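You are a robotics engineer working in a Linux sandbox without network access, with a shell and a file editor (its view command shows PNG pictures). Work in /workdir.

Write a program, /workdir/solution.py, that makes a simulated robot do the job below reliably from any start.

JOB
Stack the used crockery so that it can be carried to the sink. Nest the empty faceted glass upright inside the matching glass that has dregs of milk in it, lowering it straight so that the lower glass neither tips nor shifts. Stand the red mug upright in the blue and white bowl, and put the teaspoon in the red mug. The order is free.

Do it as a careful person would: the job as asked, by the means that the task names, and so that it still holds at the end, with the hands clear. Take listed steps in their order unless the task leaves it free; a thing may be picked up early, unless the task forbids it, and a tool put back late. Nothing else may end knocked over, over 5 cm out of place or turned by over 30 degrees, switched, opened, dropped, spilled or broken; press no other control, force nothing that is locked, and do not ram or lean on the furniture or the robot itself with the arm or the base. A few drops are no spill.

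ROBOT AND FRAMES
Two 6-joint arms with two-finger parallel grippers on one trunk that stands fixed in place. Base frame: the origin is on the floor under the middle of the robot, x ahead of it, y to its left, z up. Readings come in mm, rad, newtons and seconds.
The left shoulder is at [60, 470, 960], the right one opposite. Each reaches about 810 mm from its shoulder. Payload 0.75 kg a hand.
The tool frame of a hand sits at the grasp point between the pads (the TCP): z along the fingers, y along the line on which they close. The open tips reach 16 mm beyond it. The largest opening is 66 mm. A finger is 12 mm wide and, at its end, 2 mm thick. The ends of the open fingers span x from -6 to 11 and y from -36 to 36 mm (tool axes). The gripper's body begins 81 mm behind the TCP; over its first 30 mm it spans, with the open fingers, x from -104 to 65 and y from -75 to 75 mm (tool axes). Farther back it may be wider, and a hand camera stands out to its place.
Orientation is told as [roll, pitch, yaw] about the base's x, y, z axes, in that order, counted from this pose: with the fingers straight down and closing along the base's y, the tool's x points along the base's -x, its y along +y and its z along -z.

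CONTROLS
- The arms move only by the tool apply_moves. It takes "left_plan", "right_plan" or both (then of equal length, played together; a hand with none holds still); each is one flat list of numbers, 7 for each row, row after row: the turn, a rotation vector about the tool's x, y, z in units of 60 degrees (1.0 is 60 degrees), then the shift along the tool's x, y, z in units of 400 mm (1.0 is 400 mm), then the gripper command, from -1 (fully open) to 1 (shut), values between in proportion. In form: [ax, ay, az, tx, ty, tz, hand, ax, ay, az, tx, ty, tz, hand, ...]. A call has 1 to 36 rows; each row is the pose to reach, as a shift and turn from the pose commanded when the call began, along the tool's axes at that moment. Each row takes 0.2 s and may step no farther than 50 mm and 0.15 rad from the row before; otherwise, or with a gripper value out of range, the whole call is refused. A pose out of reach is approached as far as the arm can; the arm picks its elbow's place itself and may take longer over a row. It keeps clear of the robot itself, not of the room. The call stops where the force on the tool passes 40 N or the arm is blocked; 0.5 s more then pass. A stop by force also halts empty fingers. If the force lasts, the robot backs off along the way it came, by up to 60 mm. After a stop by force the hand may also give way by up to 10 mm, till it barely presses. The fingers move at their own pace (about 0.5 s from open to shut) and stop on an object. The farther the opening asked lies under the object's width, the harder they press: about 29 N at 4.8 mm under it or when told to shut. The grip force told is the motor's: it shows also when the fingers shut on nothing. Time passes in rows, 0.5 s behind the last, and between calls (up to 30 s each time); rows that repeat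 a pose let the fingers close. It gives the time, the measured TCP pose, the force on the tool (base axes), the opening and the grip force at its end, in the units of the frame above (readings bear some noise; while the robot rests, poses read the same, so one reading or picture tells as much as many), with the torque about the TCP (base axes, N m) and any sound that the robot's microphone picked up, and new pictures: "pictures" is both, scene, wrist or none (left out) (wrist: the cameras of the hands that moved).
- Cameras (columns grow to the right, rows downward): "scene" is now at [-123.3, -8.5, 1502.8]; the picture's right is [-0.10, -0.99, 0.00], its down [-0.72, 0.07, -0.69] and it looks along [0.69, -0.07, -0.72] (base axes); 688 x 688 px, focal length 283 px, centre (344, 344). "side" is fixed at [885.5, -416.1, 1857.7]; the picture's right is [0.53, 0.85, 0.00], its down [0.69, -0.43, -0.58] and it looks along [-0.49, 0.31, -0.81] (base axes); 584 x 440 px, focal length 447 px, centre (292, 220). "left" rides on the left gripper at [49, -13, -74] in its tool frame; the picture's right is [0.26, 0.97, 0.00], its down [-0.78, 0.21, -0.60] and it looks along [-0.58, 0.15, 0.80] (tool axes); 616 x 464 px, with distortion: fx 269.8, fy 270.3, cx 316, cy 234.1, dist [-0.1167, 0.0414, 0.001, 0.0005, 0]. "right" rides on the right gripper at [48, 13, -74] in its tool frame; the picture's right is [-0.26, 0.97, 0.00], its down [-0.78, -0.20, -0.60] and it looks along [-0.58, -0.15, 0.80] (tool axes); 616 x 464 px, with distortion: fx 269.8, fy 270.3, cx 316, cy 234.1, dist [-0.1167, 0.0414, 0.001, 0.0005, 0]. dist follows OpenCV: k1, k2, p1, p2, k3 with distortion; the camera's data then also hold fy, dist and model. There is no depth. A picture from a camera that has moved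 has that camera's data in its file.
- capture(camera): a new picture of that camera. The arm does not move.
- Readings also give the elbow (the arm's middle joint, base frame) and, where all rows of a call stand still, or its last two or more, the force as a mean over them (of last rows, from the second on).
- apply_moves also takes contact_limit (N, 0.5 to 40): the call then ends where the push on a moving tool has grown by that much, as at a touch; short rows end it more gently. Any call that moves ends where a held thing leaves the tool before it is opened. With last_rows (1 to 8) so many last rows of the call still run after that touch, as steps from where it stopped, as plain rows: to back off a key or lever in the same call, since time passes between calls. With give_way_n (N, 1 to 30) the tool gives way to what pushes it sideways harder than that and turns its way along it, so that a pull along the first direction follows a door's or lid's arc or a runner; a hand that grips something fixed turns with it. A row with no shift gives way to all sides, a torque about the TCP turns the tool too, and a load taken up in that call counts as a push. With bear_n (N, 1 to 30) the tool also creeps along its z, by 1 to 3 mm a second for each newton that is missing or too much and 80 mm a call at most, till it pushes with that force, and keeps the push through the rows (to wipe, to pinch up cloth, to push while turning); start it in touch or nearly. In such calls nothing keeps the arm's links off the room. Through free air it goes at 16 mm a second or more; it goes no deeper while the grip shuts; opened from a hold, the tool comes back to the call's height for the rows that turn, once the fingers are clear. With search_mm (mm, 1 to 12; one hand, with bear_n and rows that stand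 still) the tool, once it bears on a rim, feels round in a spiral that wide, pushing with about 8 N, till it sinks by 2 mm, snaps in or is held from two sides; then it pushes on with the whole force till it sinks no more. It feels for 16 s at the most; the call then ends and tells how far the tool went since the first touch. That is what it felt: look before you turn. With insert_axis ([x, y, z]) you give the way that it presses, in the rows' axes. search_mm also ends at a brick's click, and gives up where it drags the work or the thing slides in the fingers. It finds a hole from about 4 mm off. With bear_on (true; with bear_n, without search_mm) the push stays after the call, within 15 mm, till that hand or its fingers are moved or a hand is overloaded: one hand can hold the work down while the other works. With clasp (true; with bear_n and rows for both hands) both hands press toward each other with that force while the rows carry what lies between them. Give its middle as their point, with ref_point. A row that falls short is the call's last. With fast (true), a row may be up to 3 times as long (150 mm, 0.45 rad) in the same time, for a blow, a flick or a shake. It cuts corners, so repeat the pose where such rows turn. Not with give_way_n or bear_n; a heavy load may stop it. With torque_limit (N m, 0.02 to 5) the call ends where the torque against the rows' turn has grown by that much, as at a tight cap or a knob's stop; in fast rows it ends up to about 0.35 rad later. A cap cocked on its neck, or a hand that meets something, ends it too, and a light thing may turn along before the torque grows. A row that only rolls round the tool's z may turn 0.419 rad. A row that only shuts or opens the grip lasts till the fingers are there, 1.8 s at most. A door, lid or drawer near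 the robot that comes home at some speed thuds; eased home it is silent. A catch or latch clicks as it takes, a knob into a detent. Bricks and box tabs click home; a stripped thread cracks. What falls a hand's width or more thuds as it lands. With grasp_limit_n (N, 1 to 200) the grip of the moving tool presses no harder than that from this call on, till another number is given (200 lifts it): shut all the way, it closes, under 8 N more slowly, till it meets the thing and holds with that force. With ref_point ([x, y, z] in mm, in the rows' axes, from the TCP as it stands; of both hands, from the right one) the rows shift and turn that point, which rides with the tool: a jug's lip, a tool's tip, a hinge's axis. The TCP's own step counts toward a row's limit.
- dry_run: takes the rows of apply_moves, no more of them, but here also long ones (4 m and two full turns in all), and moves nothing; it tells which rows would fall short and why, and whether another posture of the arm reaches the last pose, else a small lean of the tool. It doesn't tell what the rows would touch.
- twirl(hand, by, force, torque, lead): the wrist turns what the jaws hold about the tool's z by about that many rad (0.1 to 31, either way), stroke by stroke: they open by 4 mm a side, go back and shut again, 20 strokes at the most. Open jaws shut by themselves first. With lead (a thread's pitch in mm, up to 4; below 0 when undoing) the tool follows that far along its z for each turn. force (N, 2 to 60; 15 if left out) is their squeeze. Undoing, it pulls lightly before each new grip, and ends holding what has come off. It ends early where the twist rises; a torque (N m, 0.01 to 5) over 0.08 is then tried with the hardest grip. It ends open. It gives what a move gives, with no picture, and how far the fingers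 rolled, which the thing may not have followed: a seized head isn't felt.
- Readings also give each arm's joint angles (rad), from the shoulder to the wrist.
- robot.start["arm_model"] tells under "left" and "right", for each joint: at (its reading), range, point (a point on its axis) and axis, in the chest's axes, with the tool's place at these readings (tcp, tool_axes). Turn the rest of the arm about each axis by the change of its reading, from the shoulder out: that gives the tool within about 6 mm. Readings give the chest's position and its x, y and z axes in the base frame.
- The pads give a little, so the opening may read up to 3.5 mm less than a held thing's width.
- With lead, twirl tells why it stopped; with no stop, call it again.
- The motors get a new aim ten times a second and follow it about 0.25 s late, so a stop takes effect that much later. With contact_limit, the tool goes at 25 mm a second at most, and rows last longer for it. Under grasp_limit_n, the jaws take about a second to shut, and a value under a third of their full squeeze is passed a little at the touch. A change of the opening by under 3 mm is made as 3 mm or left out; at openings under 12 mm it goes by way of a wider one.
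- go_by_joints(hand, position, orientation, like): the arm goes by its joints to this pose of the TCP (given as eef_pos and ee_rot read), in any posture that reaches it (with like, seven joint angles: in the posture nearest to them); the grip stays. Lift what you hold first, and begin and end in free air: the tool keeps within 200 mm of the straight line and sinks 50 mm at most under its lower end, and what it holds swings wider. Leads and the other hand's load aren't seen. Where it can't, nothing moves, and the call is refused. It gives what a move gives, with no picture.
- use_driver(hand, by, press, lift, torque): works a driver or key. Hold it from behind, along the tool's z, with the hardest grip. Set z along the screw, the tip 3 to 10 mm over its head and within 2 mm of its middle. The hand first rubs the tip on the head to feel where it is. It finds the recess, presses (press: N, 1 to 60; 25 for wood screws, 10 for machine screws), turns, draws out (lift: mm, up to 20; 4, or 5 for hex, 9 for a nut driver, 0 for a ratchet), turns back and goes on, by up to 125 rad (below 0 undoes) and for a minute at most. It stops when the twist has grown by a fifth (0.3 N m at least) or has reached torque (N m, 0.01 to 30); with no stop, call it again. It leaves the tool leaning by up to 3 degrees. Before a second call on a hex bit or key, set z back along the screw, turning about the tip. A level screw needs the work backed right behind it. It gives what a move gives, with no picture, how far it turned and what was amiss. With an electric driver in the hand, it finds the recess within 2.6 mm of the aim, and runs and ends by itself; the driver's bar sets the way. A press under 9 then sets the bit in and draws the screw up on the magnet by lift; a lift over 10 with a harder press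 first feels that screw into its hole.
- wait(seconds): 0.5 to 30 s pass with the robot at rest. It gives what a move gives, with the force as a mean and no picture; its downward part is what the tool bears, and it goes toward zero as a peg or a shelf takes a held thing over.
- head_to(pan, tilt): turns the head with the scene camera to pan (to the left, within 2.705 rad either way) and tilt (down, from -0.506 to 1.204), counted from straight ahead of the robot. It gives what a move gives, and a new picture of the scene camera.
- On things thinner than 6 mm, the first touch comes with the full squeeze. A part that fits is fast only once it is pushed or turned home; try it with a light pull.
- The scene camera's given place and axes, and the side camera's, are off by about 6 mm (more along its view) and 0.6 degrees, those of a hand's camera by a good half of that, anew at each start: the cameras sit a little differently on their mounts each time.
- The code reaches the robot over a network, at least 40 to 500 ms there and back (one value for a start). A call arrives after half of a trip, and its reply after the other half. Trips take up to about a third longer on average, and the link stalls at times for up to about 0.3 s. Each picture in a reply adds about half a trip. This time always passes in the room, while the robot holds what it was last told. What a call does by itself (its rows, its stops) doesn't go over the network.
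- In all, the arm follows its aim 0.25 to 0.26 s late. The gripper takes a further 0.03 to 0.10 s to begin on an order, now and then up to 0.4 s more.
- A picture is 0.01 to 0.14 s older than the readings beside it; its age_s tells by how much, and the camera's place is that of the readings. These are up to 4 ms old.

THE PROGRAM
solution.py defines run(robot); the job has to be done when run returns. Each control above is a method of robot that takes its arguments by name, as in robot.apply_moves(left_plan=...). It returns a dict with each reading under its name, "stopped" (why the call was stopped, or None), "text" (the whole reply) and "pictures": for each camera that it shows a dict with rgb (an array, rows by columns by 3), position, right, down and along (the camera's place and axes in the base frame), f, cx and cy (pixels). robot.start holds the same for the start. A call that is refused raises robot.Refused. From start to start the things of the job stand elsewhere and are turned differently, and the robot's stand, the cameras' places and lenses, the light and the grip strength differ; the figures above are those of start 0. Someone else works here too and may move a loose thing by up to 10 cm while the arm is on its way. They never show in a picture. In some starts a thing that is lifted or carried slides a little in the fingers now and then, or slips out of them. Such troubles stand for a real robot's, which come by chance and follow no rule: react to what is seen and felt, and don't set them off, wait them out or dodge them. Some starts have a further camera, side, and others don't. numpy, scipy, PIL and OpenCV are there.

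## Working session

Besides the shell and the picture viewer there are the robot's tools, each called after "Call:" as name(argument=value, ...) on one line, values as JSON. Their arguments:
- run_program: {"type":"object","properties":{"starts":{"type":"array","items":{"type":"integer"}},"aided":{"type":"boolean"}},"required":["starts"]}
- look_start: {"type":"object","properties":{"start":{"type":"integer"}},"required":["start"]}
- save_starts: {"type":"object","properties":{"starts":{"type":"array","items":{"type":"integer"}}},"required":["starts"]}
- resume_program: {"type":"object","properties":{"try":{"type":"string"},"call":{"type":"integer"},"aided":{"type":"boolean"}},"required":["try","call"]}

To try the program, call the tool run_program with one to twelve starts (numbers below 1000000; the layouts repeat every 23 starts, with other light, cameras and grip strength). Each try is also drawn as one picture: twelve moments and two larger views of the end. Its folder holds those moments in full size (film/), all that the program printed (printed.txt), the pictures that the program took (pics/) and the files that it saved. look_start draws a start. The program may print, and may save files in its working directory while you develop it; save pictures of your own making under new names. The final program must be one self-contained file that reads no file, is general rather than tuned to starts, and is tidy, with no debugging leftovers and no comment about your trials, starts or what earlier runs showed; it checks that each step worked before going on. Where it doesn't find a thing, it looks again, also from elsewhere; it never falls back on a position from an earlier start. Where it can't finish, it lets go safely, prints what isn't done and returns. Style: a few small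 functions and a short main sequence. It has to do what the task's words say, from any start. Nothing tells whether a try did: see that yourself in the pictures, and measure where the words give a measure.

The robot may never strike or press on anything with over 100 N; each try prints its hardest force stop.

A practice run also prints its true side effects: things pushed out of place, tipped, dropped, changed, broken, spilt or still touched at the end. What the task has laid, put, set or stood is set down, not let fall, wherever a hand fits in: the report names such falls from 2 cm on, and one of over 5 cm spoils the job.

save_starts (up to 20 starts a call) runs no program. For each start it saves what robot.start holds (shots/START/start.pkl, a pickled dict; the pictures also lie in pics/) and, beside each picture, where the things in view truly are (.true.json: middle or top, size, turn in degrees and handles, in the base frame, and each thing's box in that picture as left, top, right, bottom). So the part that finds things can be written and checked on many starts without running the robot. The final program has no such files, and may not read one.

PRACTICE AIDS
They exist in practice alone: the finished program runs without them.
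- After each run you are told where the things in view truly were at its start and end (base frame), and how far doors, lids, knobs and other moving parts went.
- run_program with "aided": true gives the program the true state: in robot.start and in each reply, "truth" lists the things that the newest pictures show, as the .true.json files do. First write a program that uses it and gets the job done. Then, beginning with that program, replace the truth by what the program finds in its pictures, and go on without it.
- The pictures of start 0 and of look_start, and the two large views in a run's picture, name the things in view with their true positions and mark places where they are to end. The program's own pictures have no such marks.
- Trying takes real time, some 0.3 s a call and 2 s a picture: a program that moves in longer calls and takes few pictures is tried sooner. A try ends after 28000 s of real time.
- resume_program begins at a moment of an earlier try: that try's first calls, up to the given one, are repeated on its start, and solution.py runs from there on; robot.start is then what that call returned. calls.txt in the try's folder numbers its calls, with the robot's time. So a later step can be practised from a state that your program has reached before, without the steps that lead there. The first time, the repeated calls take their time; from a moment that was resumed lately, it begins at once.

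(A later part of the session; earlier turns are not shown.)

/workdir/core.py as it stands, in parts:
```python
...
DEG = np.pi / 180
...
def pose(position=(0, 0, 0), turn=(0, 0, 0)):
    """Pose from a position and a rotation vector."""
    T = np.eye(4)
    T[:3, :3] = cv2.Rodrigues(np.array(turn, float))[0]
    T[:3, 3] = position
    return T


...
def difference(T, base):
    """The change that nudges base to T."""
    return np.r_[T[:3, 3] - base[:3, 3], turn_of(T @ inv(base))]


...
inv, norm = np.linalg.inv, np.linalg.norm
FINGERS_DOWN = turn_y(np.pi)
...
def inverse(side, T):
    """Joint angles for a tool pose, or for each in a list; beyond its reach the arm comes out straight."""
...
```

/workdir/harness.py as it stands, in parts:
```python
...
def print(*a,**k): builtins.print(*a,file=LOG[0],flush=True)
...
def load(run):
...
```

```bash
cd /workdir && sed -n 120,186p runs/036_start1/log.txt | cut -c1-200; cat harness.py | head -80; python - <<'E'
from harness import *
from core import *
V=load('036_start1')
for m in V.moves:
    if 226<=m[0]<=238 and m[1]=='apply_moves':
        r=m[3]
        print(m[0], r.get('right_ee_rot'), np.round(r.get('right_joint angles'),2), r.get('stopped'))
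E
```

```text
 v50 c167 empty glass: a=0.24 None  | err [  1. -29.   8.] true yaw 20.0 tilt 78
 v50 c167 empty glass: a=0.33 None  | err [20.5  7.   8. ] true yaw 20.0 tilt 78
 v50 c167 empty glass: a=0.43 None  | err [23.5 40.   8. ] true yaw 20.0 tilt 78
 v51 c170 empty glass: a=0.00 None  | err [-221.  147.    8.] true yaw 20.0 tilt 78
 v51 c170 empty glass: a=0.00 None  | err [-221.   148.5    8. ] true yaw 20.0 tilt 78
 v51 c170 empty glass: a=0.00 None  | err [-221.  150.    8.] true yaw 20.0 tilt 78
 v52 c174 empty glass: a=0.20 None  | err [-207.5  381.5    8. ] true yaw 20.0 tilt 78
 v52 c174 empty glass: a=0.42 None  | err [-45.5 348.5   8. ] true yaw 20.0 tilt 78
 v52 c174 empty glass: a=0.32 None  | err [-155.  464.    8.] true yaw 20.0 tilt 78
 v53 c178 empty glass: a=0.28 None  | err [-12.5 754.    8. ] true yaw 20.0 tilt 78
 v53 c178 empty glass: a=0.25 None  | err [-138.5  725.5    8. ] true yaw 20.0 tilt 78
 v53 c178 empty glass: a=0.36 None  | err [-18.5 794.5   8. ] true yaw 20.0 tilt 78
 v54 c182 empty glass: a=0.00 None  | err [-168. -322.    0.] true yaw -159.0 tilt 0
 v54 c182 empty glass: a=0.00 None  | err [-168.  -320.4    0. ] true yaw -159.0 tilt 0
 v54 c182 empty glass: a=0.00 None  | err [-168.  -318.7    0. ] true yaw -159.0 tilt 0
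 v55 c185 empty glass: a=0.00 None  | err [-168. -122.    0.] true yaw -159.0 tilt 0
 v55 c185 empty glass: a=0.00 None  | err [-168.  -120.5    0. ] true yaw -159.0 tilt 0
 v55 c185 empty glass: a=0.00 None  | err [-168. -119.    0.] true yaw -159.0 tilt 0
 v56 c188 empty glass: a=0.00 None  | err [-81. -53.   8.] true yaw 20.0 tilt 78
 v56 c188 empty glass: a=0.00 None  | err [-81.  -50.9   8. ] true yaw 20.0 tilt 78
 v56 c188 empty glass: a=0.00 None  | err [-81.  -48.7   8. ] true yaw 20.0 tilt 78
 v57 c191 empty glass: a=0.00 None  | err [-81. 147.   8.] true yaw 20.0 tilt 78
 v57 c191 empty glass: a=0.00 None  | err [-81.  149.3   8. ] true yaw 20.0 tilt 78
 v57 c191 empty glass: a=0.00 None  | err [-81.  151.6   8. ] true yaw 20.0 tilt 78
 v58 c195 empty glass: a=0.30 None  | err [115.5 387.5   8. ] true yaw 20.0 tilt 78
 v58 c195 empty glass: a=0.28 None  | err [ 21.  525.5   8. ] true yaw 20.0 tilt 78
 v58 c195 empty glass: a=0.17 None  | err [ 46.5 351.5   8. ] true yaw 20.0 tilt 78
 v59 c199 empty glass: a=0.46 [ 487.8  624.8 1010. ] yaw -0 tilt 0.0 d [-0.2 -0.2 -0. ] | err [ 89.8 801.8   8. ] true yaw 20.0 tilt 78
 v60 c201 empty glass: a=0.28 None  | err [ 89.8 801.8   8. ] true yaw 20.0 tilt 78
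 v59 c201 empty glass: a=0.29 None  | err [ 21.  779.5   8. ] true yaw 20.0 tilt 78
 v59 c201 empty glass: a=0.27 None  | err [100.5 548.5   8. ] true yaw 20.0 tilt 78
 v61 c205 empty glass: a=0.00 None  | err [-175.4 -175.1  -41.5] true yaw 20.0 tilt 78
 v61 c205 empty glass: a=0.00 None  | err [-175.4 -172.6  -41.5] true yaw 20.0 tilt 78
 v61 c205 empty glass: a=0.00 None  | err [-176.8 -182.7  -41.5] true yaw 20.0 tilt 78
 v62 c209 empty glass: a=0.00 None  | err [-176.5 -180.2  -41.5] true yaw 20.0 tilt 78
 v62 c209 empty glass: a=0.00 None  | err [-176.5 -177.7  -41.5] true yaw 20.0 tilt 78
 v62 c209 empty glass: a=0.00 None  | err [-177.  -187.9  -41.5] true yaw 20.0 tilt 78
 v63 c212 empty glass: a=0.00 None  | err [-164.4 -156.   -41.5] true yaw 20.0 tilt 78
 v63 c212 empty glass: a=0.00 None  | err [-164.4 -153.5  -41.5] true yaw 20.0 tilt 78
 v63 c212 empty glass: a=0.00 None  | err [-169.3 -162.   -41.5] true yaw 20.0 tilt 78
 v64 c215 empty glass: a=0.00 None  | err [-149.4 -146.   -41.5] true yaw 20.0 tilt 78
 v64 c215 empty glass: a=0.00 None  | err [-149.4 -143.5  -41.5] true yaw 20.0 tilt 78
 v64 c215 empty glass: a=0.00 None  | err [-156.3 -149.5  -41.5] true yaw 20.0 tilt 78
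 v65 c218 empty glass: a=0.00 None  | err [-176.7 -181.2  -41.5] true yaw 20.0 tilt 78
 v65 c218 empty glass: a=0.00 None  | err [-176.7 -178.7  -41.5] true yaw 20.0 tilt 78
 v65 c218 empty glass: a=0.00 None  | err [-177.  -188.9  -41.5] true yaw 20.0 tilt 78
 v66 c221 empty glass: a=0.67 [ 470.3 -312.2  960.5] yaw -179 tilt 68.3 d [ 2.4  1.2 -1.3] | err [-14.7  -4.2 -49.5] true yaw -159.0 tilt 0
 v66 c221 empty glass: a=0.72 [ 475.7 -312.7  950.9] yaw -172 tilt 66.2 d [ 10.6   2.6 -11.3] | err [ -9.3  -4.7 -59.1] true yaw -159.0 tilt 0
 v66 c221 empty glass: a=0.64 [ 478.7 -297.4  960.5] yaw 119 tilt 75.4 d [ 0.4 -1.2 -0.8] | err [ -6.3  10.6 -49.5] true yaw -159.0 tilt 0
 v67 c224 empty glass: a=0.00 None  | err [-176.6 -193.3  -41.5] true yaw 20.0 tilt 78
 v67 c224 empty glass: a=0.00 None  | err [-176.6 -190.8  -41.5] true yaw 20.0 tilt 78
 v67 c224 empty glass: a=0.00 None  | err [-174.8 -200.8  -41.5] true yaw 20.0 tilt 78
 v68 c227 empty glass: a=0.37 None  | err [-34.1  23.7 -49.3] true yaw -159.0 tilt 0
 v68 c227 empty glass: a=0.37 None  | err [-35.3  30.7 -48.8] true yaw -159.0 tilt 0
 v68 c227 empty glass: a=0.51 None  | err [-35.6  45.8 -48.9] true yaw -159.0 tilt 0
Trouble: the empty glass is nowhere to be seen.
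 v69 c232 glass with milk: a=0.00 None  | err [-37.5   2.3  -0. ] true yaw -159.0 tilt 0
 v69 c232 glass with milk: a=0.00 None  | err [-36.    2.3  -0. ] true yaw -159.0 tilt 0
 v69 c232 glass with milk: a=0.17 None  | err [109.5 -53.2  -0. ] true yaw -159.0 tilt 0
overview glass with milk [array([ 484., -319.]), array([532., 259.]), array([ 400., -183.])]
   STOP 237 stopped in row 15 (right hand): the force on the tool passed its limit at 40 N (the readings are from after the stop); the commanded pose is now the measured one
Trouble: the right arm stopped in row 15 (right hand): the force on the tool passed its limit at 40 N (the readings are from after the stop); the commanded pose is now the measured one.
NOT DONE empty glass
 v70 c240 bowl: a=1.00 [302.8 397.7 988. ] yaw -0 tilt 0.0 d [-0.2 -0.4 -0. ] | err [-1.2 -0.3 -0. ] true yaw 148.0 tilt 0
 v71 c242 bowl: a=0.99 [303.1 397.9 988. ] yaw -0 tilt 0.0 d [ 0.3  0.2 -0. ] | err [-0.9 -0.1 -0. ] true yaw 148.0 tilt 0
  located bowl [303.1 397.9 988. ] yaw -0 tilt 0.0 | err [-0.9 -0.1 -0. ] true yaw 148.0 tilt 0
 v72 c246 red mug: a=1.00 [ 415.7  225.5 1015. ] yaw -0 tilt 0.0 d [-0.3  0.6  0. ] | err [ 0.7 -0.5  0.5] true yaw -90.0 tilt 0
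import pickle,sys,numpy as np,traceback,time,cv2
np.set_printoptions(suppress=True,precision=1,linewidth=220)
import core
DEG=core.DEG
import builtins
LOG=[None]
def print(*a,**k): builtins.print(*a,file=LOG[0],flush=True)
class Wrap:
    def __init__(s,robot):
        s._r=robot;s.log=[];s.start=robot.start;s.Refused=robot.Refused;s.last=robot.start;s.n=0;s.tr={};s.pic=None;s.t=0;s.note(robot.start)
    def note(s,r):
        s.t=r.get('time',s.t)
        for n in set(t['name'] for t in r.get('truth',[])): s.tr[n]=sorted([t for t in r['truth'] if t['name']==n and 'centre' in t],key=lambda t:-t['centre'][1])
        s.now=[t for t in r.get('truth',[]) if t['name'] in NAMES.values()]
    def __getattr__(s,n):
        f=getattr(s._r,n)
        def g(**k):
            r=f(**k);s.n+=1;s.last=r;s.note(r)
            s.log.append((s.n,n,{a:np.float32(b) if 'plan' in a else b for a,b in k.items()},{a:b for a,b in r.items() if a not in('pictures','text')}))
            if r.get('pictures'): s.pic=list(r['pictures'].values())[0]
            if r.get('stopped'): print('   STOP',s.n,r['stopped'][:200])
            for l in r['text'].split('\n'):
                if 'sound' in l or 'heard' in l: print('   SOUND',s.n,l)
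            return r
        return g
NAMES={'empty glass':'faceted glass','glass with milk':'faceted glass','red mug':'mug','bowl':'cereal bowl','teaspoon':'teaspoon'}
def centre(t):
    c=np.array(t['centre'],float)
    if t['name']=='mug': c[:2]-=19*np.array([np.cos(t['yaw']*DEG),np.sin(t['yaw']*DEG)])
    c[2]+=t['size'][2]/2*(-1 if t['name']=='teaspoon' else 1);return c
def desc(T): return 'None' if T is None else f'{T[:3,3]} yaw {core.heading(T[:,0])/DEG:.0f} tilt {np.arccos(min(1,T[2,2]))/DEG:.1f}'
def moved_stat(th,v):
    ring,level=(core.MILK,core.MILK_LEVEL) if th.milk else (th.ring,th.pose[2,3])
    c=np.clip(ring.contrast(v,core.poses_at(core.level_grid(th.pose[:2,3],6,level,1))[:,:,None],core.spokes(90)),-.3,1)
    s=np.nansum(.2-c,-1);i=np.unravel_index(s.argmin(),s.shape)
    return f'sum {s.min():.1f} seen {np.isfinite(c[i]).sum()} at {np.array(i)-6}'
def wrap(fn):
    def run(robot):
        LOG[0]=open('log.txt','w');core.print=lambda *a:(print(*a),builtins.print(f'c{w.n}',*a))
        w=Wrap(robot);views=[];calls=[];t0=time.time()
        def tru(thing,T):
            ts=[t for t in w.now if t['name']==NAMES[thing.name]]
            if not ts or T is None: return ''
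            t=min(ts,key=lambda t:core.norm(centre(t)-T[:3,3]));return f'| err {T[:3,3]-centre(t)} true yaw {t["yaw"]} tilt {t["tilt"]}'
        def patch(o,n,after=None,before=None):
            f=getattr(o,n)
            def g(*a,**k):
                if before: before(*a,**k)
                r=f(*a,**k)
                if after: after(r,*a,**k)
                return r
            setattr(o,n,g)
        def hv(v,pic,tool,mount,gap):
            v.k=len(views);views.append(dict(pic={**pic,'rgb':cv2.imencode('.jpg',pic['rgb'],[cv2.IMWRITE_JPEG_QUALITY,97,cv2.IMWRITE_JPEG_SAMPLING_FACTOR,cv2.IMWRITE_JPEG_SAMPLING_FACTOR_444])[1]},tool=tool,mount=mount,gap=gap,truth=w.now,call=w.n))
        patch(core,'hand_view',hv)
        last={}
        patch(core,'fit_rim',lambda r,*a:last.update(a=r[1]))
        patch(core,'sharpness',lambda r,*a:last.update(a=r[r.sum(1).argmax()].min()))
        for cls in(core.Vessel,core.Spoon):
            def after(r,th,v,near,*a):
                calls.append(('measure',th.name,v.k,near,r))
                print(f' v{v.k} c{w.n} {th.name}: a={last.get("a",0):.2f}',desc(r),'' if r is None else f'd {(r-near)[:3,3]}',tru(th,r if r is not None else near))
            patch(cls,'measure',after)
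            def after(r,th,v,tool,hold,gap):
                T=None if r is None else tool@r
                calls.append(('held',th.name,v.k,tool@hold,T))
                print(f' v{v.k} c{w.n} HELD {th.name}: a={last.get("a",0):.2f}',desc(T),'' if r is None else f'hold {r[:3,3]} chg {core.difference(r,hold)*(1,1,1,57,57,57)}',tru(th,T if r is not None else tool@hold))
            patch(cls,'measure_held',after)
            patch(cls,'turned',lambda r,th,*a:print('  located',th.name,desc(r),tru(th,r)))
            patch(cls,'is_in',lambda r,th,*a:print(f'  IS_IN v{a[0].k}',th.name,r,round(float(last.get('a',0)),2),desc(th.pose),r and [(t['name'][:5],*map(int,t['centre']),t['tilt']) for t in w.now]))
        steps=[]
        low={}
        def sent(r,h,aims):
            if 'T' in low:
                d=core.difference(h.tool,low['T']);steps.append(f'{(h.aim-low["T"])[2,3]:.0f}:{d[2]:.1f}/{h.reply[h.side+"_contact_force"][2]:.0f}');low['d']=d
        patch(core.Hand,'send',sent)
        def lowered(r,h,T): print(f'   lower c{w.n} left {r:.1f} gap {h.gap} off',low['d'][:2],' '.join(steps[:1]+['..']+steps[1:][-6:]));low.clear()
        patch(core.Hand,'lower',lowered,before=lambda h,T:(steps.clear(),low.update(T=T)))
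        patch(core.Hand,'settle',lambda r,h,T:core.norm(core.difference(h.tool,T)*(1,1,.5,80,80,40))>2 and print(f'   settle c{w.n} off',core.difference(h.tool,T)*(1,1,1,57,57,57)))
        patch(core.Hand,'calibrate',lambda r,h:print('calib',h.side,len(h.survey.views),h.survey.errors[:6]/DEG,(h.survey.mount-h.told_mount)[:3,3]))
226 [-1.529, 0.595, 1.002] [ 0.8 -0.3  0.   2.4 -1.6  1.4 -0.1] None
228 [-2.484, 0.747, 0.918] [ 0.2 -0.4  0.   2.7 -3.1  1.3  0.5] None
229 [-2.128, 0.839, 0.894] [ 0.4 -0.4  0.   2.7 -2.5  1.2  0.2] None
230 [-2.421, 0.906, 0.862] [ 0.1 -0.4  0.   2.8 -3.   1.2  0.4] None
231 [-1.033, 1.0, 0.885] [ 1.  -0.3  0.   2.5 -1.   1.8 -0.2] None
233 [-2.391, 1.32, 0.161] [ 1.1 -0.9  0.   3.  -1.7  1.7 -0.9] None
234 [-2.232, 1.305, 0.276] [ 1.1 -0.9  0.   3.  -1.6  1.8 -0.8] None
236 [-2.457, 1.333, 0.154] [ 1.2 -1.   0.   3.  -1.7  1.8 -1. ] None
237 [-1.592, 0.967, 0.497] [ 1.1 -0.2  0.   2.7 -1.1  1.9  0. ] stopped in row 15 (right hand): the force on the tool passed its limit at 40 N (the readings are from after the stop); the commanded pose is now the measured one
238 [-2.113, 0.789, 0.236] [ 1.2 -0.1  0.   2.6 -1.3  2.2  0.1] None
```

```bash
cd /workdir && python - <<'E'
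from harness import *
from core import *
V=load('036_start1')
def rd(r,side):
    T = pose(r[side + "_eef_pos"]); T[:3,:3]=Rotation.from_euler("xyz", r[side + "_ee_rot"]).as_matrix(); return T@FINGERS_DOWN
aim={}
for m in V.moves:
    if m[1]!='apply_moves':
        if not aim: aim={s:rd(m[3],s) for s in('left','right')}
        continue
    side='left' if 'left_plan' in m[2] else 'right'
    P=m[2][side+'_plan'].reshape(-1,7)
    r=m[3]
    aim[side]=aim[side]@pose(P[-1,3:6]*400,P[-1,:3]*60*DEG)
    if r.get('stopped'): aim[side]=rd(r,side)
    d=difference(aim[side],rd(r,side))
    if 140<=m[0]<=238 and side=='right':
        print(m[0],len(P),aim[side][:3,3],'aim j',np.round(inverse(side,aim[side]),2).tolist(),'read',r[side+'_joint angles'],'diff',d[:3],np.round(norm(d[3:])/DEG))
E
grep -n "^20[0-9]\|^19[0-9]" runs/036_start1/calls.txt | cut -c1-250 | head -30
```

```text
141 22 [ 356.2 -277.5 1080.6] aim j [0.35, -0.06, 1.63, 0.41, 1.56, -1.19] read [-0.023, -0.072, 0.0, 1.991, 1.265, 1.031, -1.204] diff [-106.    38.3    3.7] 67.0
143 33 [ 410.9 -267.1 1090.4] aim j [0.35, 0.34, 1.08, 0.4, 1.98, -1.56] read [-0.159, 0.22, 0.0, 1.62, 1.196, 1.452, -1.611] diff [-89.2  86.9   6.6] 67.0
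145 36 [ 396.3 -302.5 1203.4] aim j [0.52, 0.1, 0.96, -0.12, 1.95, 0.03] read [-0.194, -0.12, 0.0, 1.576, 0.593, 1.435, 0.333] diff [-45. 130.  64.] 67.0
146 4 [ 390.7 -307.8 1226.2] aim j [0.57, 0.08, 0.9, -0.23, 1.99, 0.17] read [-0.188, -0.154, 0.0, 1.524, 0.487, 1.497, 0.546] diff [-37.  137.6  70.5] 67.0
148 29 [ 426.  -282.5 1151.7] aim j [0.59, 0.22, 0.98, -0.25, 1.91, 1.37] read [-0.077, 0.073, 0.0, 1.382, 0.478, 1.48, 1.723] diff [-57.4 128.8  35.9] 67.0
150 33 [ 344.1 -212.7 1170.6] aim j [0.86, 0.14, 1.03, -0.26, 1.95, 0.14] read [0.122, 0.08, 0.0, 1.093, 0.4, 1.6, 0.541] diff [-129.   128.7  -28. ] 67.0
152 25 [ 263.8 -464.5 1195.6] aim j [0.24, -0.32, 1.47, -0.27, 2.17, 0.13] read [-0.264, -0.56, 0.0, 2.105, 0.613, 1.761, 0.651] diff [ 22.1 -62.7 103.3] 67.0
154 25 [ 270.5 -460.8 1196.1] aim j [0.26, -0.29, 1.44, -0.28, 2.19, 0.11] read [-0.26, -0.546, 0.0, 2.091, 0.604, 1.772, 0.62] diff [ 27.9 -57.3 103.1] 67.0
158 35 [ 269.8 -158.1 1200.5] aim j [1.13, 0.06, 1.04, -0.3, 1.89, 0.1] read [0.33, 0.08, 0.0, 0.836, 0.227, 1.623, 0.525] diff [-184.1  129.7  -75.5] 67.0
160 27 [ 371.3 -102.3 1159. ] aim j [0.99, 0.21, 1.03, -0.3, 1.52, -0.62] read [0.253, 0.318, 0.0, 0.675, 0.143, 1.396, -0.18] diff [-201.7  206.2  -87.5] 67.0
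162 29 [ 240.3 -490.8 1227.9] aim j [0.18, -0.42, 1.42, -0.33, 2.17, 0.08] read [-0.375, -0.752, 0.0, 2.121, 0.539, 1.871, 0.705] diff [ 44.4 -72.6 120. ] 67.0
164 27 [ 243.9 -318.3 1226.6] aim j [0.93, -0.23, 1.27, -0.35, 2.16, 0.77] read [0.199, -0.367, 0.0, 1.501, 0.347, 1.693, 1.253] diff [-74.3  31.   17.8] 67.0
166 32 [ 210.  -137.6 1208.7] aim j [1.31, 0.14, 0.91, -0.35, 2.07, 0.04] read [0.445, 0.347, 0.0, 0.227, 0.201, 2.019, 0.593] diff [-215.7  118.3  -96. ] 73.0
168 36 [ 182.3  -11.4 1188.9] aim j [1.45, 0.2, 0.95, -0.34, 1.57, -0.59] read [0.332, 0.356, 0.0, 0.284, 0.162, 1.674, 0.358] diff [-325.3  269.9 -138.3] 108.0
169 3 [ 162.2   -3.4 1178.6] aim j [1.5, 0.19, 1.01, -0.36, 1.52, -0.68] read [0.339, 0.375, 0.0, 0.257, 0.155, 1.684, 0.349] diff [-347.5  276.2 -146.8] 116.0
171 36 [ 272.3 -451.5 1207.8] aim j [0.37, -0.29, 1.41, -0.37, 2.19, 0.03] read [1.361, -0.981, 0.0, 2.295, 0.25, 0.74, 2.698] diff [ 192.6 -232.9   44.5] 115.0
172 2 [ 260.2 -459.8 1201.8] aim j [0.36, -0.32, 1.47, -0.38, 2.2, 0.01] read [1.415, -0.942, 0.0, 2.29, 0.227, 0.665, 2.726] diff [ 186.5 -255.6   32.8] 115.0
175 36 [ 219. -289. 1174.] aim j [1.07, -0.57, 1.77, -0.27, 1.58, 1.42] read [1.393, -0.901, 0.0, 2.22, -0.009, 0.588, 3.03] diff [108.2 -95.2 -27.3] 100.0
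176 27 [ 267.1 -461.8 1202.5] aim j [0.34, -0.29, 1.44, -0.4, 2.21, -0.0] read [1.061, -1.042, 0.0, 2.808, 1.58, 1.07, 0.84] diff [ 281.9 -216.8  114.8] 100.0
180 36 [ 162.2 -262.  1129.8] aim j [0.8, -0.43, 1.8, 0.37, 1.77, 0.4] read [1.847, -0.431, 0.0, 2.073, 3.056, 0.902, -0.674] diff [ 213.5 -137.4 -253.1] 121.0
181 26 [ 384.8 -454.6 1221.1] aim j [0.25, 0.07, 0.96, -0.41, 2.17, -0.01] read [1.852, -0.026, 0.0, 2.482, 2.567, 1.34, -0.241] diff [ 536.3 -336.5  123.9] 122.0
183 36 [ -89.2 -167.7 1106.2] aim j [1.52, 0.04, 1.74, 1.02, 1.83, -0.45] read [2.089, 0.333, 0.0, 0.239, 2.637, 1.213, -0.442] diff [  37.3  157.7 -517.6] 111.0
184 26 [ 353.2 -306.6 1226.5] aim j [0.72, 0.03, 0.99, -0.42, 2.07, -0.71] read [1.689, -0.267, 0.0, 2.225, 1.494, 1.703, -0.476] diff [515.6 -37.9  78.8] 111.0
186 36 [ 119.1 -120.2 1144.5] aim j [1.37, 0.11, 1.15, 0.07, 2.0, -0.11] read [2.318, 0.101, 0.0, 0.248, 2.274, 1.546, -0.41] diff [ 219.8  400.4 -438.5] 179.0
187 12 [ 335.  -143.9 1193.8] aim j [1.06, 0.21, 0.9, -0.44, 1.85, -0.01] read [2.328, 0.108, 0.0, 0.253, 2.251, 1.529, -0.396] diff [ 444.7  372.4 -390.7] 140.0
189 36 [-259.8 -255.  1379.5] aim j [2.11, 0.06, 0.7, 0.98, 1.69, -0.07] read [1.569, -0.257, 0.0, 2.009, -0.616, 1.829, 0.548] diff [-432.    17.1  314. ] 140.0
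190 28 [ 304.6    9.6 1139.9] aim j [1.26, 0.4, 0.86, -0.46, 1.47, 0.71] read [1.576, -0.229, 0.0, 0.634, -3.039, 1.431, 0.201] diff [ 223.9  541.4 -504.7] 130.0
192 36 [ 182.3 -466.1 1542.9] aim j [1.33, -0.17, 0.82, -2.47, 1.9, 0.15] read [1.564, -0.227, 0.0, 0.668, -3.04, 1.449, 0.213] diff [ 102.8   52.9 -100.5] 31.0
193 32 [ 267.6 -479.8 1200.7] aim j [0.27, -0.26, 1.44, -0.43, 2.25, 0.01] read [0.379, 0.023, 0.0, 0.267, -1.566, 1.67, -0.398] diff [  -2.5  120.3 -326.2] 81.0
196 36 [ 319.4 -519.  1351.3] aim j [0.43, -0.1, 0.88, -1.12, 2.14, -0.14] read [1.456, -0.419, 0.0, 1.218, -3.056, 1.833, 0.208] diff [ 245.7  -23.8 -217.6] 99.0
197 15 [ 260.4 -481.8 1200.3] aim j [0.26, -0.27, 1.45, -0.42, 2.26, 0.03] read [0.7, -0.405, 0.0, 0.93, -1.878, 1.749, 0.197] diff [  65.7  119.5 -317.6] 99.0
203 36 [ 348.7 -351.5 1213.3] aim j [0.89, -0.4, 1.71, -0.84, 1.51, 0.06] read [1.496, -0.688, 0.0, 1.702, -3.04, 2.145, 0.471] diff [ 277.   189.5 -259. ] 123.0
204 8 [ 299.8 -305.2 1090.8] aim j [0.87, -0.43, 1.97, -0.41, 1.34, 0.02] read [0.819, -0.71, 0.0, 1.653, -2.14, 1.52, 0.934] diff [  91.5  252.2 -404.7] 124.0
206 36 [ 328.1 -463.1 1363.7] aim j [0.79, -0.24, 1.41, -1.62, 1.94, 0.05] read [0.951, -0.679, 0.0, 1.958, -2.594, 2.194, 1.288] diff [203.2  60.9 -52.7] 104.0
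207 36 [ 409.  -336.2 1066.6] aim j [0.33, 0.38, 1.1, 0.08, 2.14, -1.61] read [0.759, 0.08, 0.0, 0.269, -1.272, 1.433, -1.286] diff [  37.2   98.4 -475.2] 126.0
208 4 [ 412.8 -326.  1055.8] aim j [0.29, 0.43, 1.08, 0.22, 2.15, -1.75] read [0.75, 0.086, 0.0, 0.286, -1.241, 1.431, -1.306] diff [  32.6  101.3 -480.2] 132.0
210 36 [ 364.  -231.5 1332.4] aim j [1.16, 0.21, 0.77, -1.33, 1.91, 0.06] read [1.122, -0.096, 0.0, 1.632, -2.477, 2.19, 0.136] diff [122.3  92.8 -66.4] 72.0
211 24 [ 256.4 -124.5 1117. ] aim j [1.41, 0.45, 1.1, -0.99, 2.17, 1.74] read [1.089, -0.073, 0.0, 1.634, -2.421, 2.194, 0.279] diff [  -0.3  200.1 -270.5] 76.0
213 36 [ 361.8 -257.2 1151.8] aim j [0.94, 0.31, 1.08, -0.81, 2.19, 0.05] read [1.115, -0.047, 0.0, 1.553, -3.054, 1.606, -0.059] diff [ 143.   -71.6 -328.1] 132.0
214 7 [ 361.7 -215.5 1112.9] aim j [0.86, 0.36, 0.97, -0.36, 2.12, -0.0] read [1.197, 0.017, 0.0, 1.398, -2.649, 1.581, -0.354] diff [  92.3  -19.9 -366.1] 132.0
216 36 [ 369.9 -260.2 1314.3] aim j [1.15, -0.08, 1.61, -1.77, 1.64, -0.17] read [1.054, -0.168, 0.0, 1.916, -3.056, 1.686, 0.003] diff [138.6 -56.9 -97. ] 74.0
217 22 [ 301.3 -300.2 1070.9] aim j [0.84, -0.38, 1.97, -0.35, 1.34, 0.02] read [0.806, -0.442, 0.0, 1.913, -1.613, 1.075, 0.098] diff [-105.7   61.7 -232.1] 73.0
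219 36 [ 429.2 -379.5 1129.9] aim j [0.64, 0.09, 1.46, -0.85, 1.76, -0.81] read [1.028, -0.394, 0.0, 2.012, -3.054, 1.473, 0.234] diff [ 215.9 -130.7 -312.5] 144.0
220 27 [ 416.7 -326.6 1047.4] aim j [0.26, 0.46, 1.08, 0.28, 2.15, -1.75] read [1.456, -0.192, 0.0, 1.271, -1.6, 1.29, -1.963] diff [ 130.3 -143.8 -391.5] 144.0
222 36 [ 266.7 -122.  1293.8] aim j [1.53, 0.19, 1.13, -1.51, 1.84, -0.43] read [0.913, -0.6, 0.0, 2.532, -3.053, 1.272, -0.576] diff [ 20.2 134.7   1.8] 104.0
223 27 [ 263.7 -122.1 1106.5] aim j [1.38, 0.48, 1.06, -0.93, 2.17, 1.77] read [0.394, -0.211, 0.0, 2.196, -2.871, 1.84, 1.726] diff [ -89.5  281.7 -230.3] 104.0
225 36 [ 396.2 -396.1 1263.1] aim j [0.7, 0.17, 1.56, -1.86, 2.15, 0.97] read [0.333, -0.211, 0.0, 2.199, -3.058, 1.861, 1.756] diff [ 52.5  -7.6 -78.5] 82.0
226 26 [ 363.6 -213.1 1106.3] aim j [0.83, 0.39, 0.94, -0.31, 2.14, 0.03] read [0.764, -0.335, 0.0, 2.416, -1.646, 1.368, -0.08] diff [-20.3 216.7  -2.9] 82.0
228 36 [ 376.  -278.3 1113.7] aim j [0.84, 0.28, 1.2, -0.68, 2.09, 0.01] read [0.169, -0.445, 0.0, 2.674, -3.056, 1.281, 0.501] diff [ -5.9 153.6 -75.3] 117.0
229 8 [ 365.9 -216.7 1104.5] aim j [0.81, 0.4, 0.93, -0.29, 2.16, 0.05] read [0.384, -0.438, 0.0, 2.728, -2.519, 1.227, 0.162] diff [-16.8 241.2 -25.3] 117.0
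230 36 [ 422.6 -465.2 1208.5] aim j [0.57, 0.04, 1.76, -1.59, 1.86, 0.11] read [0.127, -0.443, 0.0, 2.777, -3.044, 1.248, 0.398] diff [ 44.8 -17.   66.1] 80.0
231 22 [ 410.1 -304.3 1158. ] aim j [0.56, 0.31, 0.84, -0.28, 2.17, 0.03] read [0.99, -0.274, 0.0, 2.505, -0.986, 1.813, -0.251] diff [154.7 163.  132.5] 80.0
233 36 [ 280.4 -464.5 1174. ] aim j [0.23, -0.14, 1.44, -0.3, 2.3, 0.04] read [1.049, -0.935, 0.0, 3.009, -1.691, 1.733, -0.913] diff [30.8 68.4 96.4] 133.0
234 2 [ 281.3 -467.2 1181.3] aim j [0.19, -0.14, 1.4, -0.27, 2.31, 0.05] read [1.131, -0.869, 0.0, 2.979, -1.604, 1.834, -0.843] diff [ 35.8  61.9 103.9] 133.0
236 36 [ 267.9 -429.8 1172.7] aim j [1.01, -0.27, 2.08, -1.26, 2.19, -0.21] read [1.164, -1.033, 0.0, 3.014, -1.688, 1.77, -1.033] diff [21.1 97.9 91.2] 62.0
237 32 [ 240.2 -499.6 1026.5] aim j [1.06, -0.24, 2.74, -1.13, 1.89, 0.04] read [1.054, -0.236, 0.0, 2.742, -1.129, 1.892, 0.035] diff [0. 0. 0.] 0.0
238 31 [ 282.8 -467.4 1181.6] aim j [0.18, -0.13, 1.38, -0.25, 2.32, 0.06] read [1.206, -0.052, 0.0, 2.618, -1.295, 2.187, 0.106] diff [ 38.1 -41.6  97.9] 117.0
190:190 591.7 s apply_moves
191:191 591.8 s capture
192:192 594.1 s apply_moves
193:193 598.5 s apply_moves
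194:194 601.6 s apply_moves
195:195 601.8 s capture
196:196 605.8 s apply_moves
197:197 609.5 s apply_moves
198:198 612.5 s apply_moves
199:199 612.7 s capture
200:200 616.9 s apply_moves
201:201 617.1 s capture
202:202 623.2 s apply_moves
203:203 625.2 s apply_moves
204:204 627.5 s apply_moves
205:205 627.6 s capture
206:206 634.5 s apply_moves
207:207 641.0 s apply_moves
208:208 641.9 s apply_moves
209:209 642.0 s capture
```

```bash
cd /workdir && cat > t78.py <<'E'
import sys,glob,os
from harness import *
from core import *
def rd(r,side):
    T = pose(r[side + "_eef_pos"]); T[:3,:3]=Rotation.from_euler("xyz", r[side + "_ee_rot"]).as_matrix(); return T@FINGERS_DOWN
def track(name):
    V=load(name);aim={}
    for m in V.moves:
        if m[1]!='apply_moves':
            if not aim and 'left_eef_pos' in m[3]: aim={s:rd(m[3],s) for s in('left','right')}
            continue
        side='left' if 'left_plan' in m[2] else 'right'
        P=m[2][side+'_plan'].reshape(-1,7);r=m[3]
        if not aim: return
        old=aim[side]
        aim[side]=aim[side]@pose(P[-1,3:6]*400,P[-1,:3]*60*DEG)
        if r.get('stopped'): aim[side]=rd(r,side)
        yield m[0],side,P,old,aim[side],r,difference(aim[side],rd(r,side))
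if __name__=='__main__':
  for c,side,P,old,aim,r,d in track(sys.argv[1]):
    if int(sys.argv[2])<=c<=int(sys.argv[3]):
        print(c,side,len(P),r['time'],aim[:3,3],'aim j',np.round(inverse(side,aim),2).tolist(),'read',r[side+'_joint angles'],'diff',d[:3],np.round(norm(d[3:])/DEG),r.get('stopped'))
E
python t78.py 036_start1 110 143; sed -n 80,140p harness.py
```

```text
110 right 36 284.2 [ 344.1 -333.5 1199. ] aim j [0.12, -0.26, 1.48, 0.53, 1.69, -0.79] read [-0.222, -0.03, 0.0, 2.129, 1.616, 2.19, -2.824] diff [40.7 25.  23.5] 108.0 None
111 right 16 288.1 [ 380.6 -334.1 1214.3] aim j [0.45, -0.09, 1.16, -0.08, 1.81, -0.45] read [-0.414, -0.335, 0.0, 2.32, 1.805, 1.861, -2.457] diff [64.8 44.7  8.4] 108.0 None
113 right 36 291.1 [ 299.8 -277.  1176.8] aim j [0.13, -0.19, 1.67, 0.96, 1.81, -1.03] read [-0.237, -0.047, 0.0, 2.278, 1.878, 2.189, -2.833] diff [-11.6  94.1 -11.4] 103.0 None
114 right 32 298.2 [ 369.2 -171.7 1210. ] aim j [0.82, 0.04, 1.08, -0.1, 1.57, 0.27] read [-0.284, -1.025, 0.0, 2.539, 2.337, 0.967, -1.525] diff [102.  235.7 -93.3] 102.0 None
116 right 36 301.5 [ 294.8 -237.7 1278.3] aim j [0.23, -0.58, 1.98, 1.39, 1.08, -0.44] read [0.143, -0.361, 0.0, 2.803, 3.058, 2.11, -2.187] diff [ 31.6 188.7  57.3] 92.0 None
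117 right 36 308.4 [ 356.   -41.9 1179.9] aim j [0.95, 0.16, 1.11, 0.06, 1.19, 0.82] read [0.201, -0.677, 0.0, 2.136, 3.06, 0.358, -1.998] diff [ -30.4  356.1 -175.3] 90.0 None
118 right 6 309.2 [ 355.3   -8.4 1174. ] aim j [1.04, 0.27, 0.98, -0.13, 1.21, 0.99] read [0.201, -0.677, 0.0, 2.121, 3.056, 0.333, -1.993] diff [ -32.   389.2 -183.2] 86.0 None
120 right 36 311.9 [ 292.7 -244.3 1351.3] aim j [0.19, -0.55, 1.85, 1.58, 1.11, -0.81] read [0.103, -0.705, 0.0, 2.316, 3.068, 0.641, -1.908] diff [-80.2 185.   23.4] 67.0 None
121 right 32 319.0 [ 277.7 -476.9 1181.4] aim j [0.08, -0.37, 1.54, -0.13, 2.0, 0.3] read [-0.347, -0.695, 0.0, 2.262, 0.663, 1.609, 0.824] diff [ 38.  -72.3 109.4] 67.0 None
122 left 12 322.1 [ 400.8  316.5 1204.7] aim j [-0.45, -0.03, 1.13, 0.06, 1.77, 0.01] read [0.449, -0.037, 0.0, 1.145, -0.051, 1.768, -0.019] diff [ 3.7 -2.8  1.5] 1.0 None
124 right 34 331.2 [ 279.3 -475.2 1182.6] aim j [0.1, -0.36, 1.52, -0.15, 2.02, 0.28] read [-0.34, -0.672, 0.0, 2.248, 0.654, 1.618, 0.803] diff [ 37.4 -69.6 110.5] 67.0 None
125 left 13 334.5 [ 416.2  496.7 1208.5] aim j [0.05, -0.0, 1.07, 0.05, 1.9, -0.69] read [-0.061, 0.005, 0.0, 1.058, -0.035, 1.906, 0.672] diff [-0.3 -1.7 -0.6] 1.0 None
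127 left 15 340.0 [ 286.9  472.6 1173.1] aim j [-0.04, -0.38, 1.57, 0.06, 1.93, 0.01] read [0.024, -0.361, 0.0, 1.564, -0.052, 1.93, -0.017] diff [-4.3 -1.3  2.7] 1.0 None
128 right 34 347.5 [ 266.7 -273.8 1109.2] aim j [0.86, -0.6, 2.06, -0.16, 1.12, 0.27] read [0.606, -0.438, 0.0, 2.007, -0.251, 0.646, 1.276] diff [-128.2    0.7  -31.4] 67.0 None
130 right 36 361.3 [ 406.  -281.6 1095. ] aim j [0.45, -0.07, 1.57, 0.1, 1.36, -0.13] read [0.007, -0.126, 0.0, 1.881, 0.787, 0.859, 0.096] diff [-78.7  78.5  13.8] 67.0 None
131 right 22 366.3 [ 413.3 -292.  1088.9] aim j [0.24, 0.21, 1.28, 0.48, 1.82, -1.44] read [-0.199, 0.11, 0.0, 1.864, 1.325, 1.309, -1.562] diff [-73.   73.5  18.8] 67.0 None
133 right 36 375.6 [ 333.  -239.5 1084.8] aim j [0.67, -0.31, 1.89, 0.06, 1.08, -0.09] read [0.307, -0.206, 0.0, 1.913, 0.463, 0.567, 0.398] diff [-140.    49.7  -22. ] 67.0 None
134 right 3 376.8 [ 329.4 -236.1 1095.5] aim j [0.72, -0.34, 1.9, -0.02, 1.06, -0.0] read [0.349, -0.225, 0.0, 1.887, 0.251, 0.571, 0.609] diff [-142.2   55.3  -23.5] 67.0 None
136 right 36 385.9 [ 405.5 -270.7 1094.6] aim j [0.35, 0.11, 1.36, 0.35, 1.66, -0.92] read [-0.12, 0.017, 0.0, 1.826, 1.157, 1.134, -0.922] diff [-86.7  84.3   8.6] 67.0 None
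137 right 11 388.7 [ 387.  -284.9 1096.4] aim j [0.3, 0.22, 1.24, 0.44, 1.95, -1.57] read [-0.168, 0.124, 0.0, 1.777, 1.248, 1.436, -1.649] diff [-83.8  64.4  10.9] 67.0 None
139 right 20 399.0 [ 353.9 -279.8 1091.7] aim j [0.34, -0.1, 1.64, 0.42, 1.54, -1.16] read [-0.035, -0.129, 0.0, 2.035, 1.272, 0.993, -1.171] diff [-102.3   44.     7.1] 67.0 None
141 right 22 405.4 [ 356.2 -277.5 1080.6] aim j [0.35, -0.06, 1.63, 0.41, 1.56, -1.19] read [-0.023, -0.072, 0.0, 1.991, 1.265, 1.031, -1.204] diff [-106.    38.3    3.7] 67.0 None
143 right 33 413.9 [ 410.9 -267.1 1090.4] aim j [0.35, 0.34, 1.08, 0.4, 1.98, -1.56] read [-0.159, 0.22, 0.0, 1.62, 1.196, 1.452, -1.611] diff [-89.2  86.9   6.6] 67.0 None
        patch(core.Hand,'calibrate',lambda r,h:print('calib',h.side,len(h.survey.views),h.survey.errors[:6]/DEG,(h.survey.mount-h.told_mount)[:3,3]))
        patch(core.Hand,'let_go',before=lambda h:print('  let go',h.gap,h.load and desc(h.tool@h.hold)))
        patch(core,'carry_to',lambda r,k,h,g:print(f'  carried c{w.n} t{w.t:.0f} lowest',round(h.lowest(h.tool)-920),'off',(h.tool@h.hold-g)[:2,3],h.joints))
        patch(core,'plan',lambda r,k,th,t:print(f'PLAN t{w.t:.0f}',th.name,r[0].side,'tilt',round(np.arcsin(r[1][2,0])/DEG),r[0].survey.joints(th.pose@r[1]),'relay' if r[2] is not None else '',r[0].survey.errors[:6]/DEG,r[0].survey.errors[6:9],len(r[0].survey.matches)))
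        patch(core.Vessel,'has_moved',lambda r,th,v:(calls.append(('moved',th.name,v.k,th.pose,None)),print(f'  MOVED? v{v.k}',th.name,r,moved_stat(th,v))))
        if hasattr(core,'swivel'):
            patch(core.Vessel,'lying_axis',lambda r,th,v,m:print(f' v{v.k} c{w.n} AXIS',th.name,r is not None and (r[:3,3],round(core.heading(r[:,0])/DEG)),getattr(th,'debug',''),[(t['centre'],t['yaw'],t['tilt']) for t in w.now if t['name']=='mug']))
            patch(core,'swivel',lambda r,k,th,a:(w.capture(camera=k.hand_near(a[:3,3]).side),print(f'SWIVEL c{w.n}',th.name,[(t['centre'],t['yaw'],t['tilt']) for t in w.now if t['name']=='mug'])))
        patch(core.Kitchen,'spot',lambda r,k,v,th:print('overview',th.name,[T[:2,3].round() for T in r]))
        try: fn(w)
        finally:
            print('END t',w.t,'calls',w.n,'real',round(time.time()-t0))
            pickle.dump(dict(views=views,calls=calls,moves=w.log),open('log.pkl','wb'))
    return run
__all__=[n for n in dir() if n!='print' and n[0]!='_']+['load','sheet','label','ortho']
def load(run):
    import glob
    D=pickle.load(open((glob.glob(f'/workdir/runs/{run}/log.pkl') or glob.glob(f'/workdir/runs/{run}*/log.pkl'))[0],'rb'))
    class L:
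        calls=D['calls'];moves=D.get('moves');raw=D['views']
        def __len__(s): return len(D['views'])
        def __getitem__(s,k):
            d=D['views'][k];pic={**d['pic'],'rgb':cv2.imdecode(d['pic']['rgb'],1)}
            v=core.hand_view(pic,d['tool'],d['mount'],d['gap']);v.rgb=pic['rgb'];v.tool=d['tool'];v.truth=d['truth'];v.gap=d['gap'];v.k=k;return v
    return L()
def sheet(ims,path='/workdir/v/a.png',n=3,size=None):
    ims=[np.ascontiguousarray(np.clip(i,0,255).astype(np.uint8)) for i in ims]
    size=size or ims[0].shape[1::-1]
    ims=[cv2.resize(i,size,interpolation=cv2.INTER_AREA if i.shape[1]>size[0] else cv2.INTER_CUBIC) for i in ims]
    while len(ims)%n: ims.append(ims[0]*0)
    cv2.imwrite(path,np.vstack([np.hstack(ims[i:i+n]) for i in range(0,len(ims),n)])[:,:,::-1])
def label(im,t):
    im=np.ascontiguousarray(np.clip(im,0,255).astype(np.uint8));cv2.putText(im,str(t),(8,24),0,.8,(255,255,0),2);return im
def ortho(v,P): return np.nan_to_num(np.exp(v.sample(P,np.eye(3)))-10)
```

```bash
cd /workdir && python t78.py 036_start1 84 110 | grep right | cut -c1-260; sed -n 40,75p runs/036_start1/log.txt | cut -c1-200; cat > t79.py <<'E'
import glob,os,sys
from t78 import *
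for d in sorted(glob.glob('runs/*')):
    n=os.path.basename(d)
    if int(n[:3])<15 or not os.path.exists(d+'/log.pkl'): continue
    try:
        bad=[(c,s,round(float(norm(x[:3]))),round(float(norm(x[3:])/DEG))) for c,s,P,o,a,r,x in track(n) if norm(x[:3])>35 or norm(x[3:])>6*DEG]
    except Exception as e:
        print(n,'ERR',e);continue
    if bad: print(n,len(bad),bad[:5])
E
python t79.py
```

```text
84 right 18 217.3 [ 375.2 -165.2 1192.9] aim j [0.75, -0.04, 1.27, 0.03, 1.34, -0.56] read [0.262, -0.339, 0.0, 1.496, 0.473, 1.449, -2.473] diff [ 25.3 133.4 -38.2] 84.0 None
86 right 36 220.8 [ 259.  -487.5 1203.4] aim j [-0.13, -0.57, 1.61, 0.04, 1.83, -0.01] read [0.047, -0.175, 0.0, 1.175, 0.663, 1.723, -3.058] diff [-112.7 -153.9  -77.2] 168.0 None
87 right 3 222.1 [ 249.2 -497.8 1202.8] aim j [-0.15, -0.58, 1.61, 0.01, 1.87, 0.16] read [0.045, -0.157, 0.0, 1.134, 0.702, 1.709, -2.84] diff [-127.2 -169.6  -89.7] 168.0 None
89 right 36 225.3 [ 313.8 -331.4 1258.5] aim j [0.2, -0.35, 1.35, 0.45, 1.73, -1.4] read [0.007, -0.119, 0.0, 1.091, 0.733, 1.815, -3.061] diff [-58.    6.8 -29.2] 91.0 None
90 right 26 231.2 [ 258.2 -346.9 1207.3] aim j [0.57, -0.44, 1.51, -0.01, 1.85, 0.88] read [-0.049, -0.293, 0.0, 1.539, 0.628, 1.267, -1.225] diff [-167.3   28.7  -26. ] 91.0 None
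92 right 36 241.1 [ 302.9 -204.5 1221.2] aim j [0.78, -0.13, 1.21, 0.08, 1.68, -0.01] read [0.325, -0.557, 0.0, 1.868, 0.468, 1.227, -2.075] diff [-5.1 92.7 42.9] 91.0 None
93 right 6 243.0 [ 273.2 -177.9 1221.8] aim j [0.95, -0.07, 1.13, -0.02, 1.77, 0.19] read [0.3, -0.709, 0.0, 2.068, 0.464, 1.121, -2.054] diff [-13.3 137.9  71.8] 91.0 None
95 right 36 246.4 [ 296.5 -122.1 1200.7] aim j [0.94, -0.16, 1.42, 0.09, 1.21, -0.82] read [-0.016, -0.421, 0.0, 1.895, 0.88, 1.306, -3.063] diff [-60.1 203.8  30.6] 70.0 None
96 right 9 248.9 [ 264.1  -38.1 1196.5] aim j [1.14, 0.04, 1.2, -0.02, 1.25, -0.5] read [0.185, -0.602, 0.0, 2.196, 0.82, 1.084, -2.883] diff [-37.1 255.3  84.5] 70.0 None
98 right 36 251.7 [ 279.3 -416.1 1139.3] aim j [0.05, -0.53, 1.82, 0.22, 1.67, -0.7] read [0.094, -0.553, 0.0, 2.152, 0.874, 1.15, -3.06] diff [ -37.4 -110.7   20.5] 125.0 None
99 right 14 255.1 [ 263.1 -480.1 1174.7] aim j [-0.01, -0.46, 1.62, -0.05, 1.95, 0.22] read [-0.012, -0.607, 0.0, 2.096, 0.942, 1.031, -2.035] diff [ -85.8 -145.     1.9] 125.0 None
102 right 36 261.5 [ 290.6 -414.7 1169.3] aim j [0.0, -0.51, 1.72, 0.28, 1.69, -0.47] read [-0.154, -0.489, 0.0, 2.18, 1.21, 1.517, -3.06] diff [ -7.  -96.7  23.9] 129.0 None
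103 right 13 264.7 [ 264.5 -479.  1175.8] aim j [0.01, -0.44, 1.61, -0.06, 1.96, 0.23] read [-0.202, -0.532, 0.0, 2.182, 1.344, 1.229, -2.276] diff [ -88.7 -135.9   -2. ] 128.0 None
107 right 36 274.6 [ 352.7 -386.9 1184.8] aim j [-0.12, -0.35, 1.65, 0.63, 1.6, -0.92] read [-0.208, -0.333, 0.0, 2.189, 1.393, 1.724, -3.058] diff [ 50.2 -64.5  31. ] 104.0 None
108 right 24 280.0 [ 386.5 -501.4 1219.1] aim j [-0.05, -0.09, 1.13, -0.08, 1.92, 0.24] read [-0.424, -0.536, 0.0, 2.173, 1.581, 1.318, -1.682] diff [  21.1 -105.7   -7.9] 103.0 None
110 right 36 284.2 [ 344.1 -333.5 1199. ] aim j [0.12, -0.26, 1.48, 0.53, 1.69, -0.79] read [-0.222, -0.03, 0.0, 2.129, 1.616, 2.19, -2.824] diff [40.7 25.  23.5] 108.0 None
 v20 c78 empty glass: a=0.33 None  | err [ 96.  829.9   8. ] true yaw 20.0 tilt 78
 v20 c78 empty glass: a=0.17 None  | err [  4.5 747.4   8. ] true yaw 20.0 tilt 78
 v21 c82 empty glass: a=0.26 None  | err [ 11.2 -56.6   8. ] true yaw 20.0 tilt 78
 v21 c82 empty glass: a=0.22 None  | err [-14.3 -14.6   8. ] true yaw 20.0 tilt 78
 v21 c82 empty glass: a=0.16 None  | err [-66.8 -37.1   8. ] true yaw 20.0 tilt 78
 v22 c85 empty glass: a=0.18 None  | err [22.3  5.7  8. ] true yaw 20.0 tilt 78
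 v22 c85 empty glass: a=0.26 None  | err [175.3  47.7   8. ] true yaw 20.0 tilt 78
 v22 c85 empty glass: a=0.24 None  | err [122.8  -3.3   8. ] true yaw 20.0 tilt 78
 v23 c88 empty glass: a=0.10 None  | err [-65.  -89.5   0. ] true yaw -159.0 tilt 0
 v23 c88 empty glass: a=0.03 None  | err [-140.   -77.5    0. ] true yaw -159.0 tilt 0
 v23 c88 empty glass: a=0.10 None  | err [-162.5 -125.5    0. ] true yaw -159.0 tilt 0
 v24 c91 empty glass: a=0.33 None  | err [-27.5 -35.5   8. ] true yaw 20.0 tilt 78
 v24 c91 empty glass: a=0.00 None  | err [  7. -70.   8.] true yaw 20.0 tilt 78
 v24 c91 empty glass: a=0.00 None  | err [  8.5 -71.5   8. ] true yaw 20.0 tilt 78
 v25 c94 empty glass: a=0.28 None  | err [-23. -44.   8.] true yaw 20.0 tilt 78
 v25 c94 empty glass: a=0.20 None  | err [-218.   128.5    8. ] true yaw 20.0 tilt 78
 v25 c94 empty glass: a=0.22 None  | err [-65. -53.   8.] true yaw 20.0 tilt 78
 v26 c97 empty glass: a=0.36 None  | err [-188.  180.    8.] true yaw 20.0 tilt 78
 v26 c97 empty glass: a=0.11 None  | err [-141.5  166.5    8. ] true yaw 20.0 tilt 78
 v26 c97 empty glass: a=0.17 None  | err [ 26.5 318.    8. ] true yaw 20.0 tilt 78
 v27 c101 empty glass: a=0.38 None  | err [-45.5 348.5   8. ] true yaw 20.0 tilt 78
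 v27 c101 empty glass: a=0.34 None  | err [-179.   429.5    8. ] true yaw 20.0 tilt 78
 v27 c101 empty glass: a=0.22 None  | err [ 20.5 546.5   8. ] true yaw 20.0 tilt 78
 v28 c105 empty glass: a=0.39 None  | err [-134.   689.5    8. ] true yaw 20.0 tilt 78
 v28 c105 empty glass: a=0.26 None  | err [-128.  778.    8.] true yaw 20.0 tilt 78
 v28 c105 empty glass: a=0.26 None  | err [-137.   725.5    8. ] true yaw 20.0 tilt 78
 v29 c109 empty glass: a=0.00 None  | err [-168. -322.    0.] true yaw -159.0 tilt 0
 v29 c109 empty glass: a=0.00 None  | err [-168.  -320.5    0. ] true yaw -159.0 tilt 0
 v29 c109 empty glass: a=0.00 None  | err [-168. -319.    0.] true yaw -159.0 tilt 0
 v30 c112 empty glass: a=0.00 None  | err [-168. -122.    0.] true yaw -159.0 tilt 0
 v30 c112 empty glass: a=0.00 None  | err [-168.  -120.5    0. ] true yaw -159.0 tilt 0
 v30 c112 empty glass: a=0.00 None  | err [-168. -119.    0.] true yaw -159.0 tilt 0
 v31 c115 empty glass: a=0.00 None  | err [148.5  89.5   8. ] true yaw 20.0 tilt 78
 v31 c115 empty glass: a=0.00 None  | err [115.5 127.    8. ] true yaw 20.0 tilt 78
 v31 c115 empty glass: a=0.00 None  | err [ 61.5 197.5   8. ] true yaw 20.0 tilt 78
 v32 c119 empty glass: a=0.00 None  | err [  1.5 304.5   8. ] true yaw 20.0 tilt 78
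016_start15 1 [(339, 'left', 43, 4)]
016_start69 1 [(114, 'left', 42, 4)]
016_start7 1 [(118, 'left', 37, 4)]
016_start76 1 [(98, 'left', 41, 4)]
017_start69 1 [(102, 'left', 40, 4)]
017_start81 1 [(161, 'left', 35, 4)]
017_start84 1 [(111, 'left', 41, 4)]
018_start92 1 [(99, 'left', 44, 4)]
018_start99 1 [(95, 'left', 43, 4)]
019_start9 1 [(179, 'left', 38, 3)]
020_start5 32 [(417, 'left', 191, 148), (418, 'left', 223, 147), (420, 'left', 84, 93), (421, 'left', 187, 154), (422, 'left', 80, 88)]
020_start9 2 [(119, 'right', 41, 3), (122, 'right', 41, 3)]
022_start15 2 [(128, 'left', 40, 4), (130, 'left', 36, 3)]
022_start7 2 [(114, 'left', 35, 3), (129, 'left', 41, 4)]
022_start92 1 [(97, 'left', 40, 4)]
031_start210 2 [(208, 'left', 36, 4), (209, 'left', 36, 4)]
033_start12 3 [(228, 'right', 46, 4), (235, 'right', 38, 4), (299, 'right', 39, 4)]
034_start20 30 [(74, 'left', 45, 4), (75, 'left', 43, 4), (76, 'left', 42, 4), (77, 'left', 42, 4), (79, 'left', 42, 4)]
034_start9 2 [(76, 'left', 36, 4), (142, 'left', 40, 4)]
036_start1 132 [(48, 'right', 42, 36), (50, 'right', 14, 35), (51, 'right', 15, 35), (52, 'right', 12, 35), (53, 'right', 15, 34)]
```

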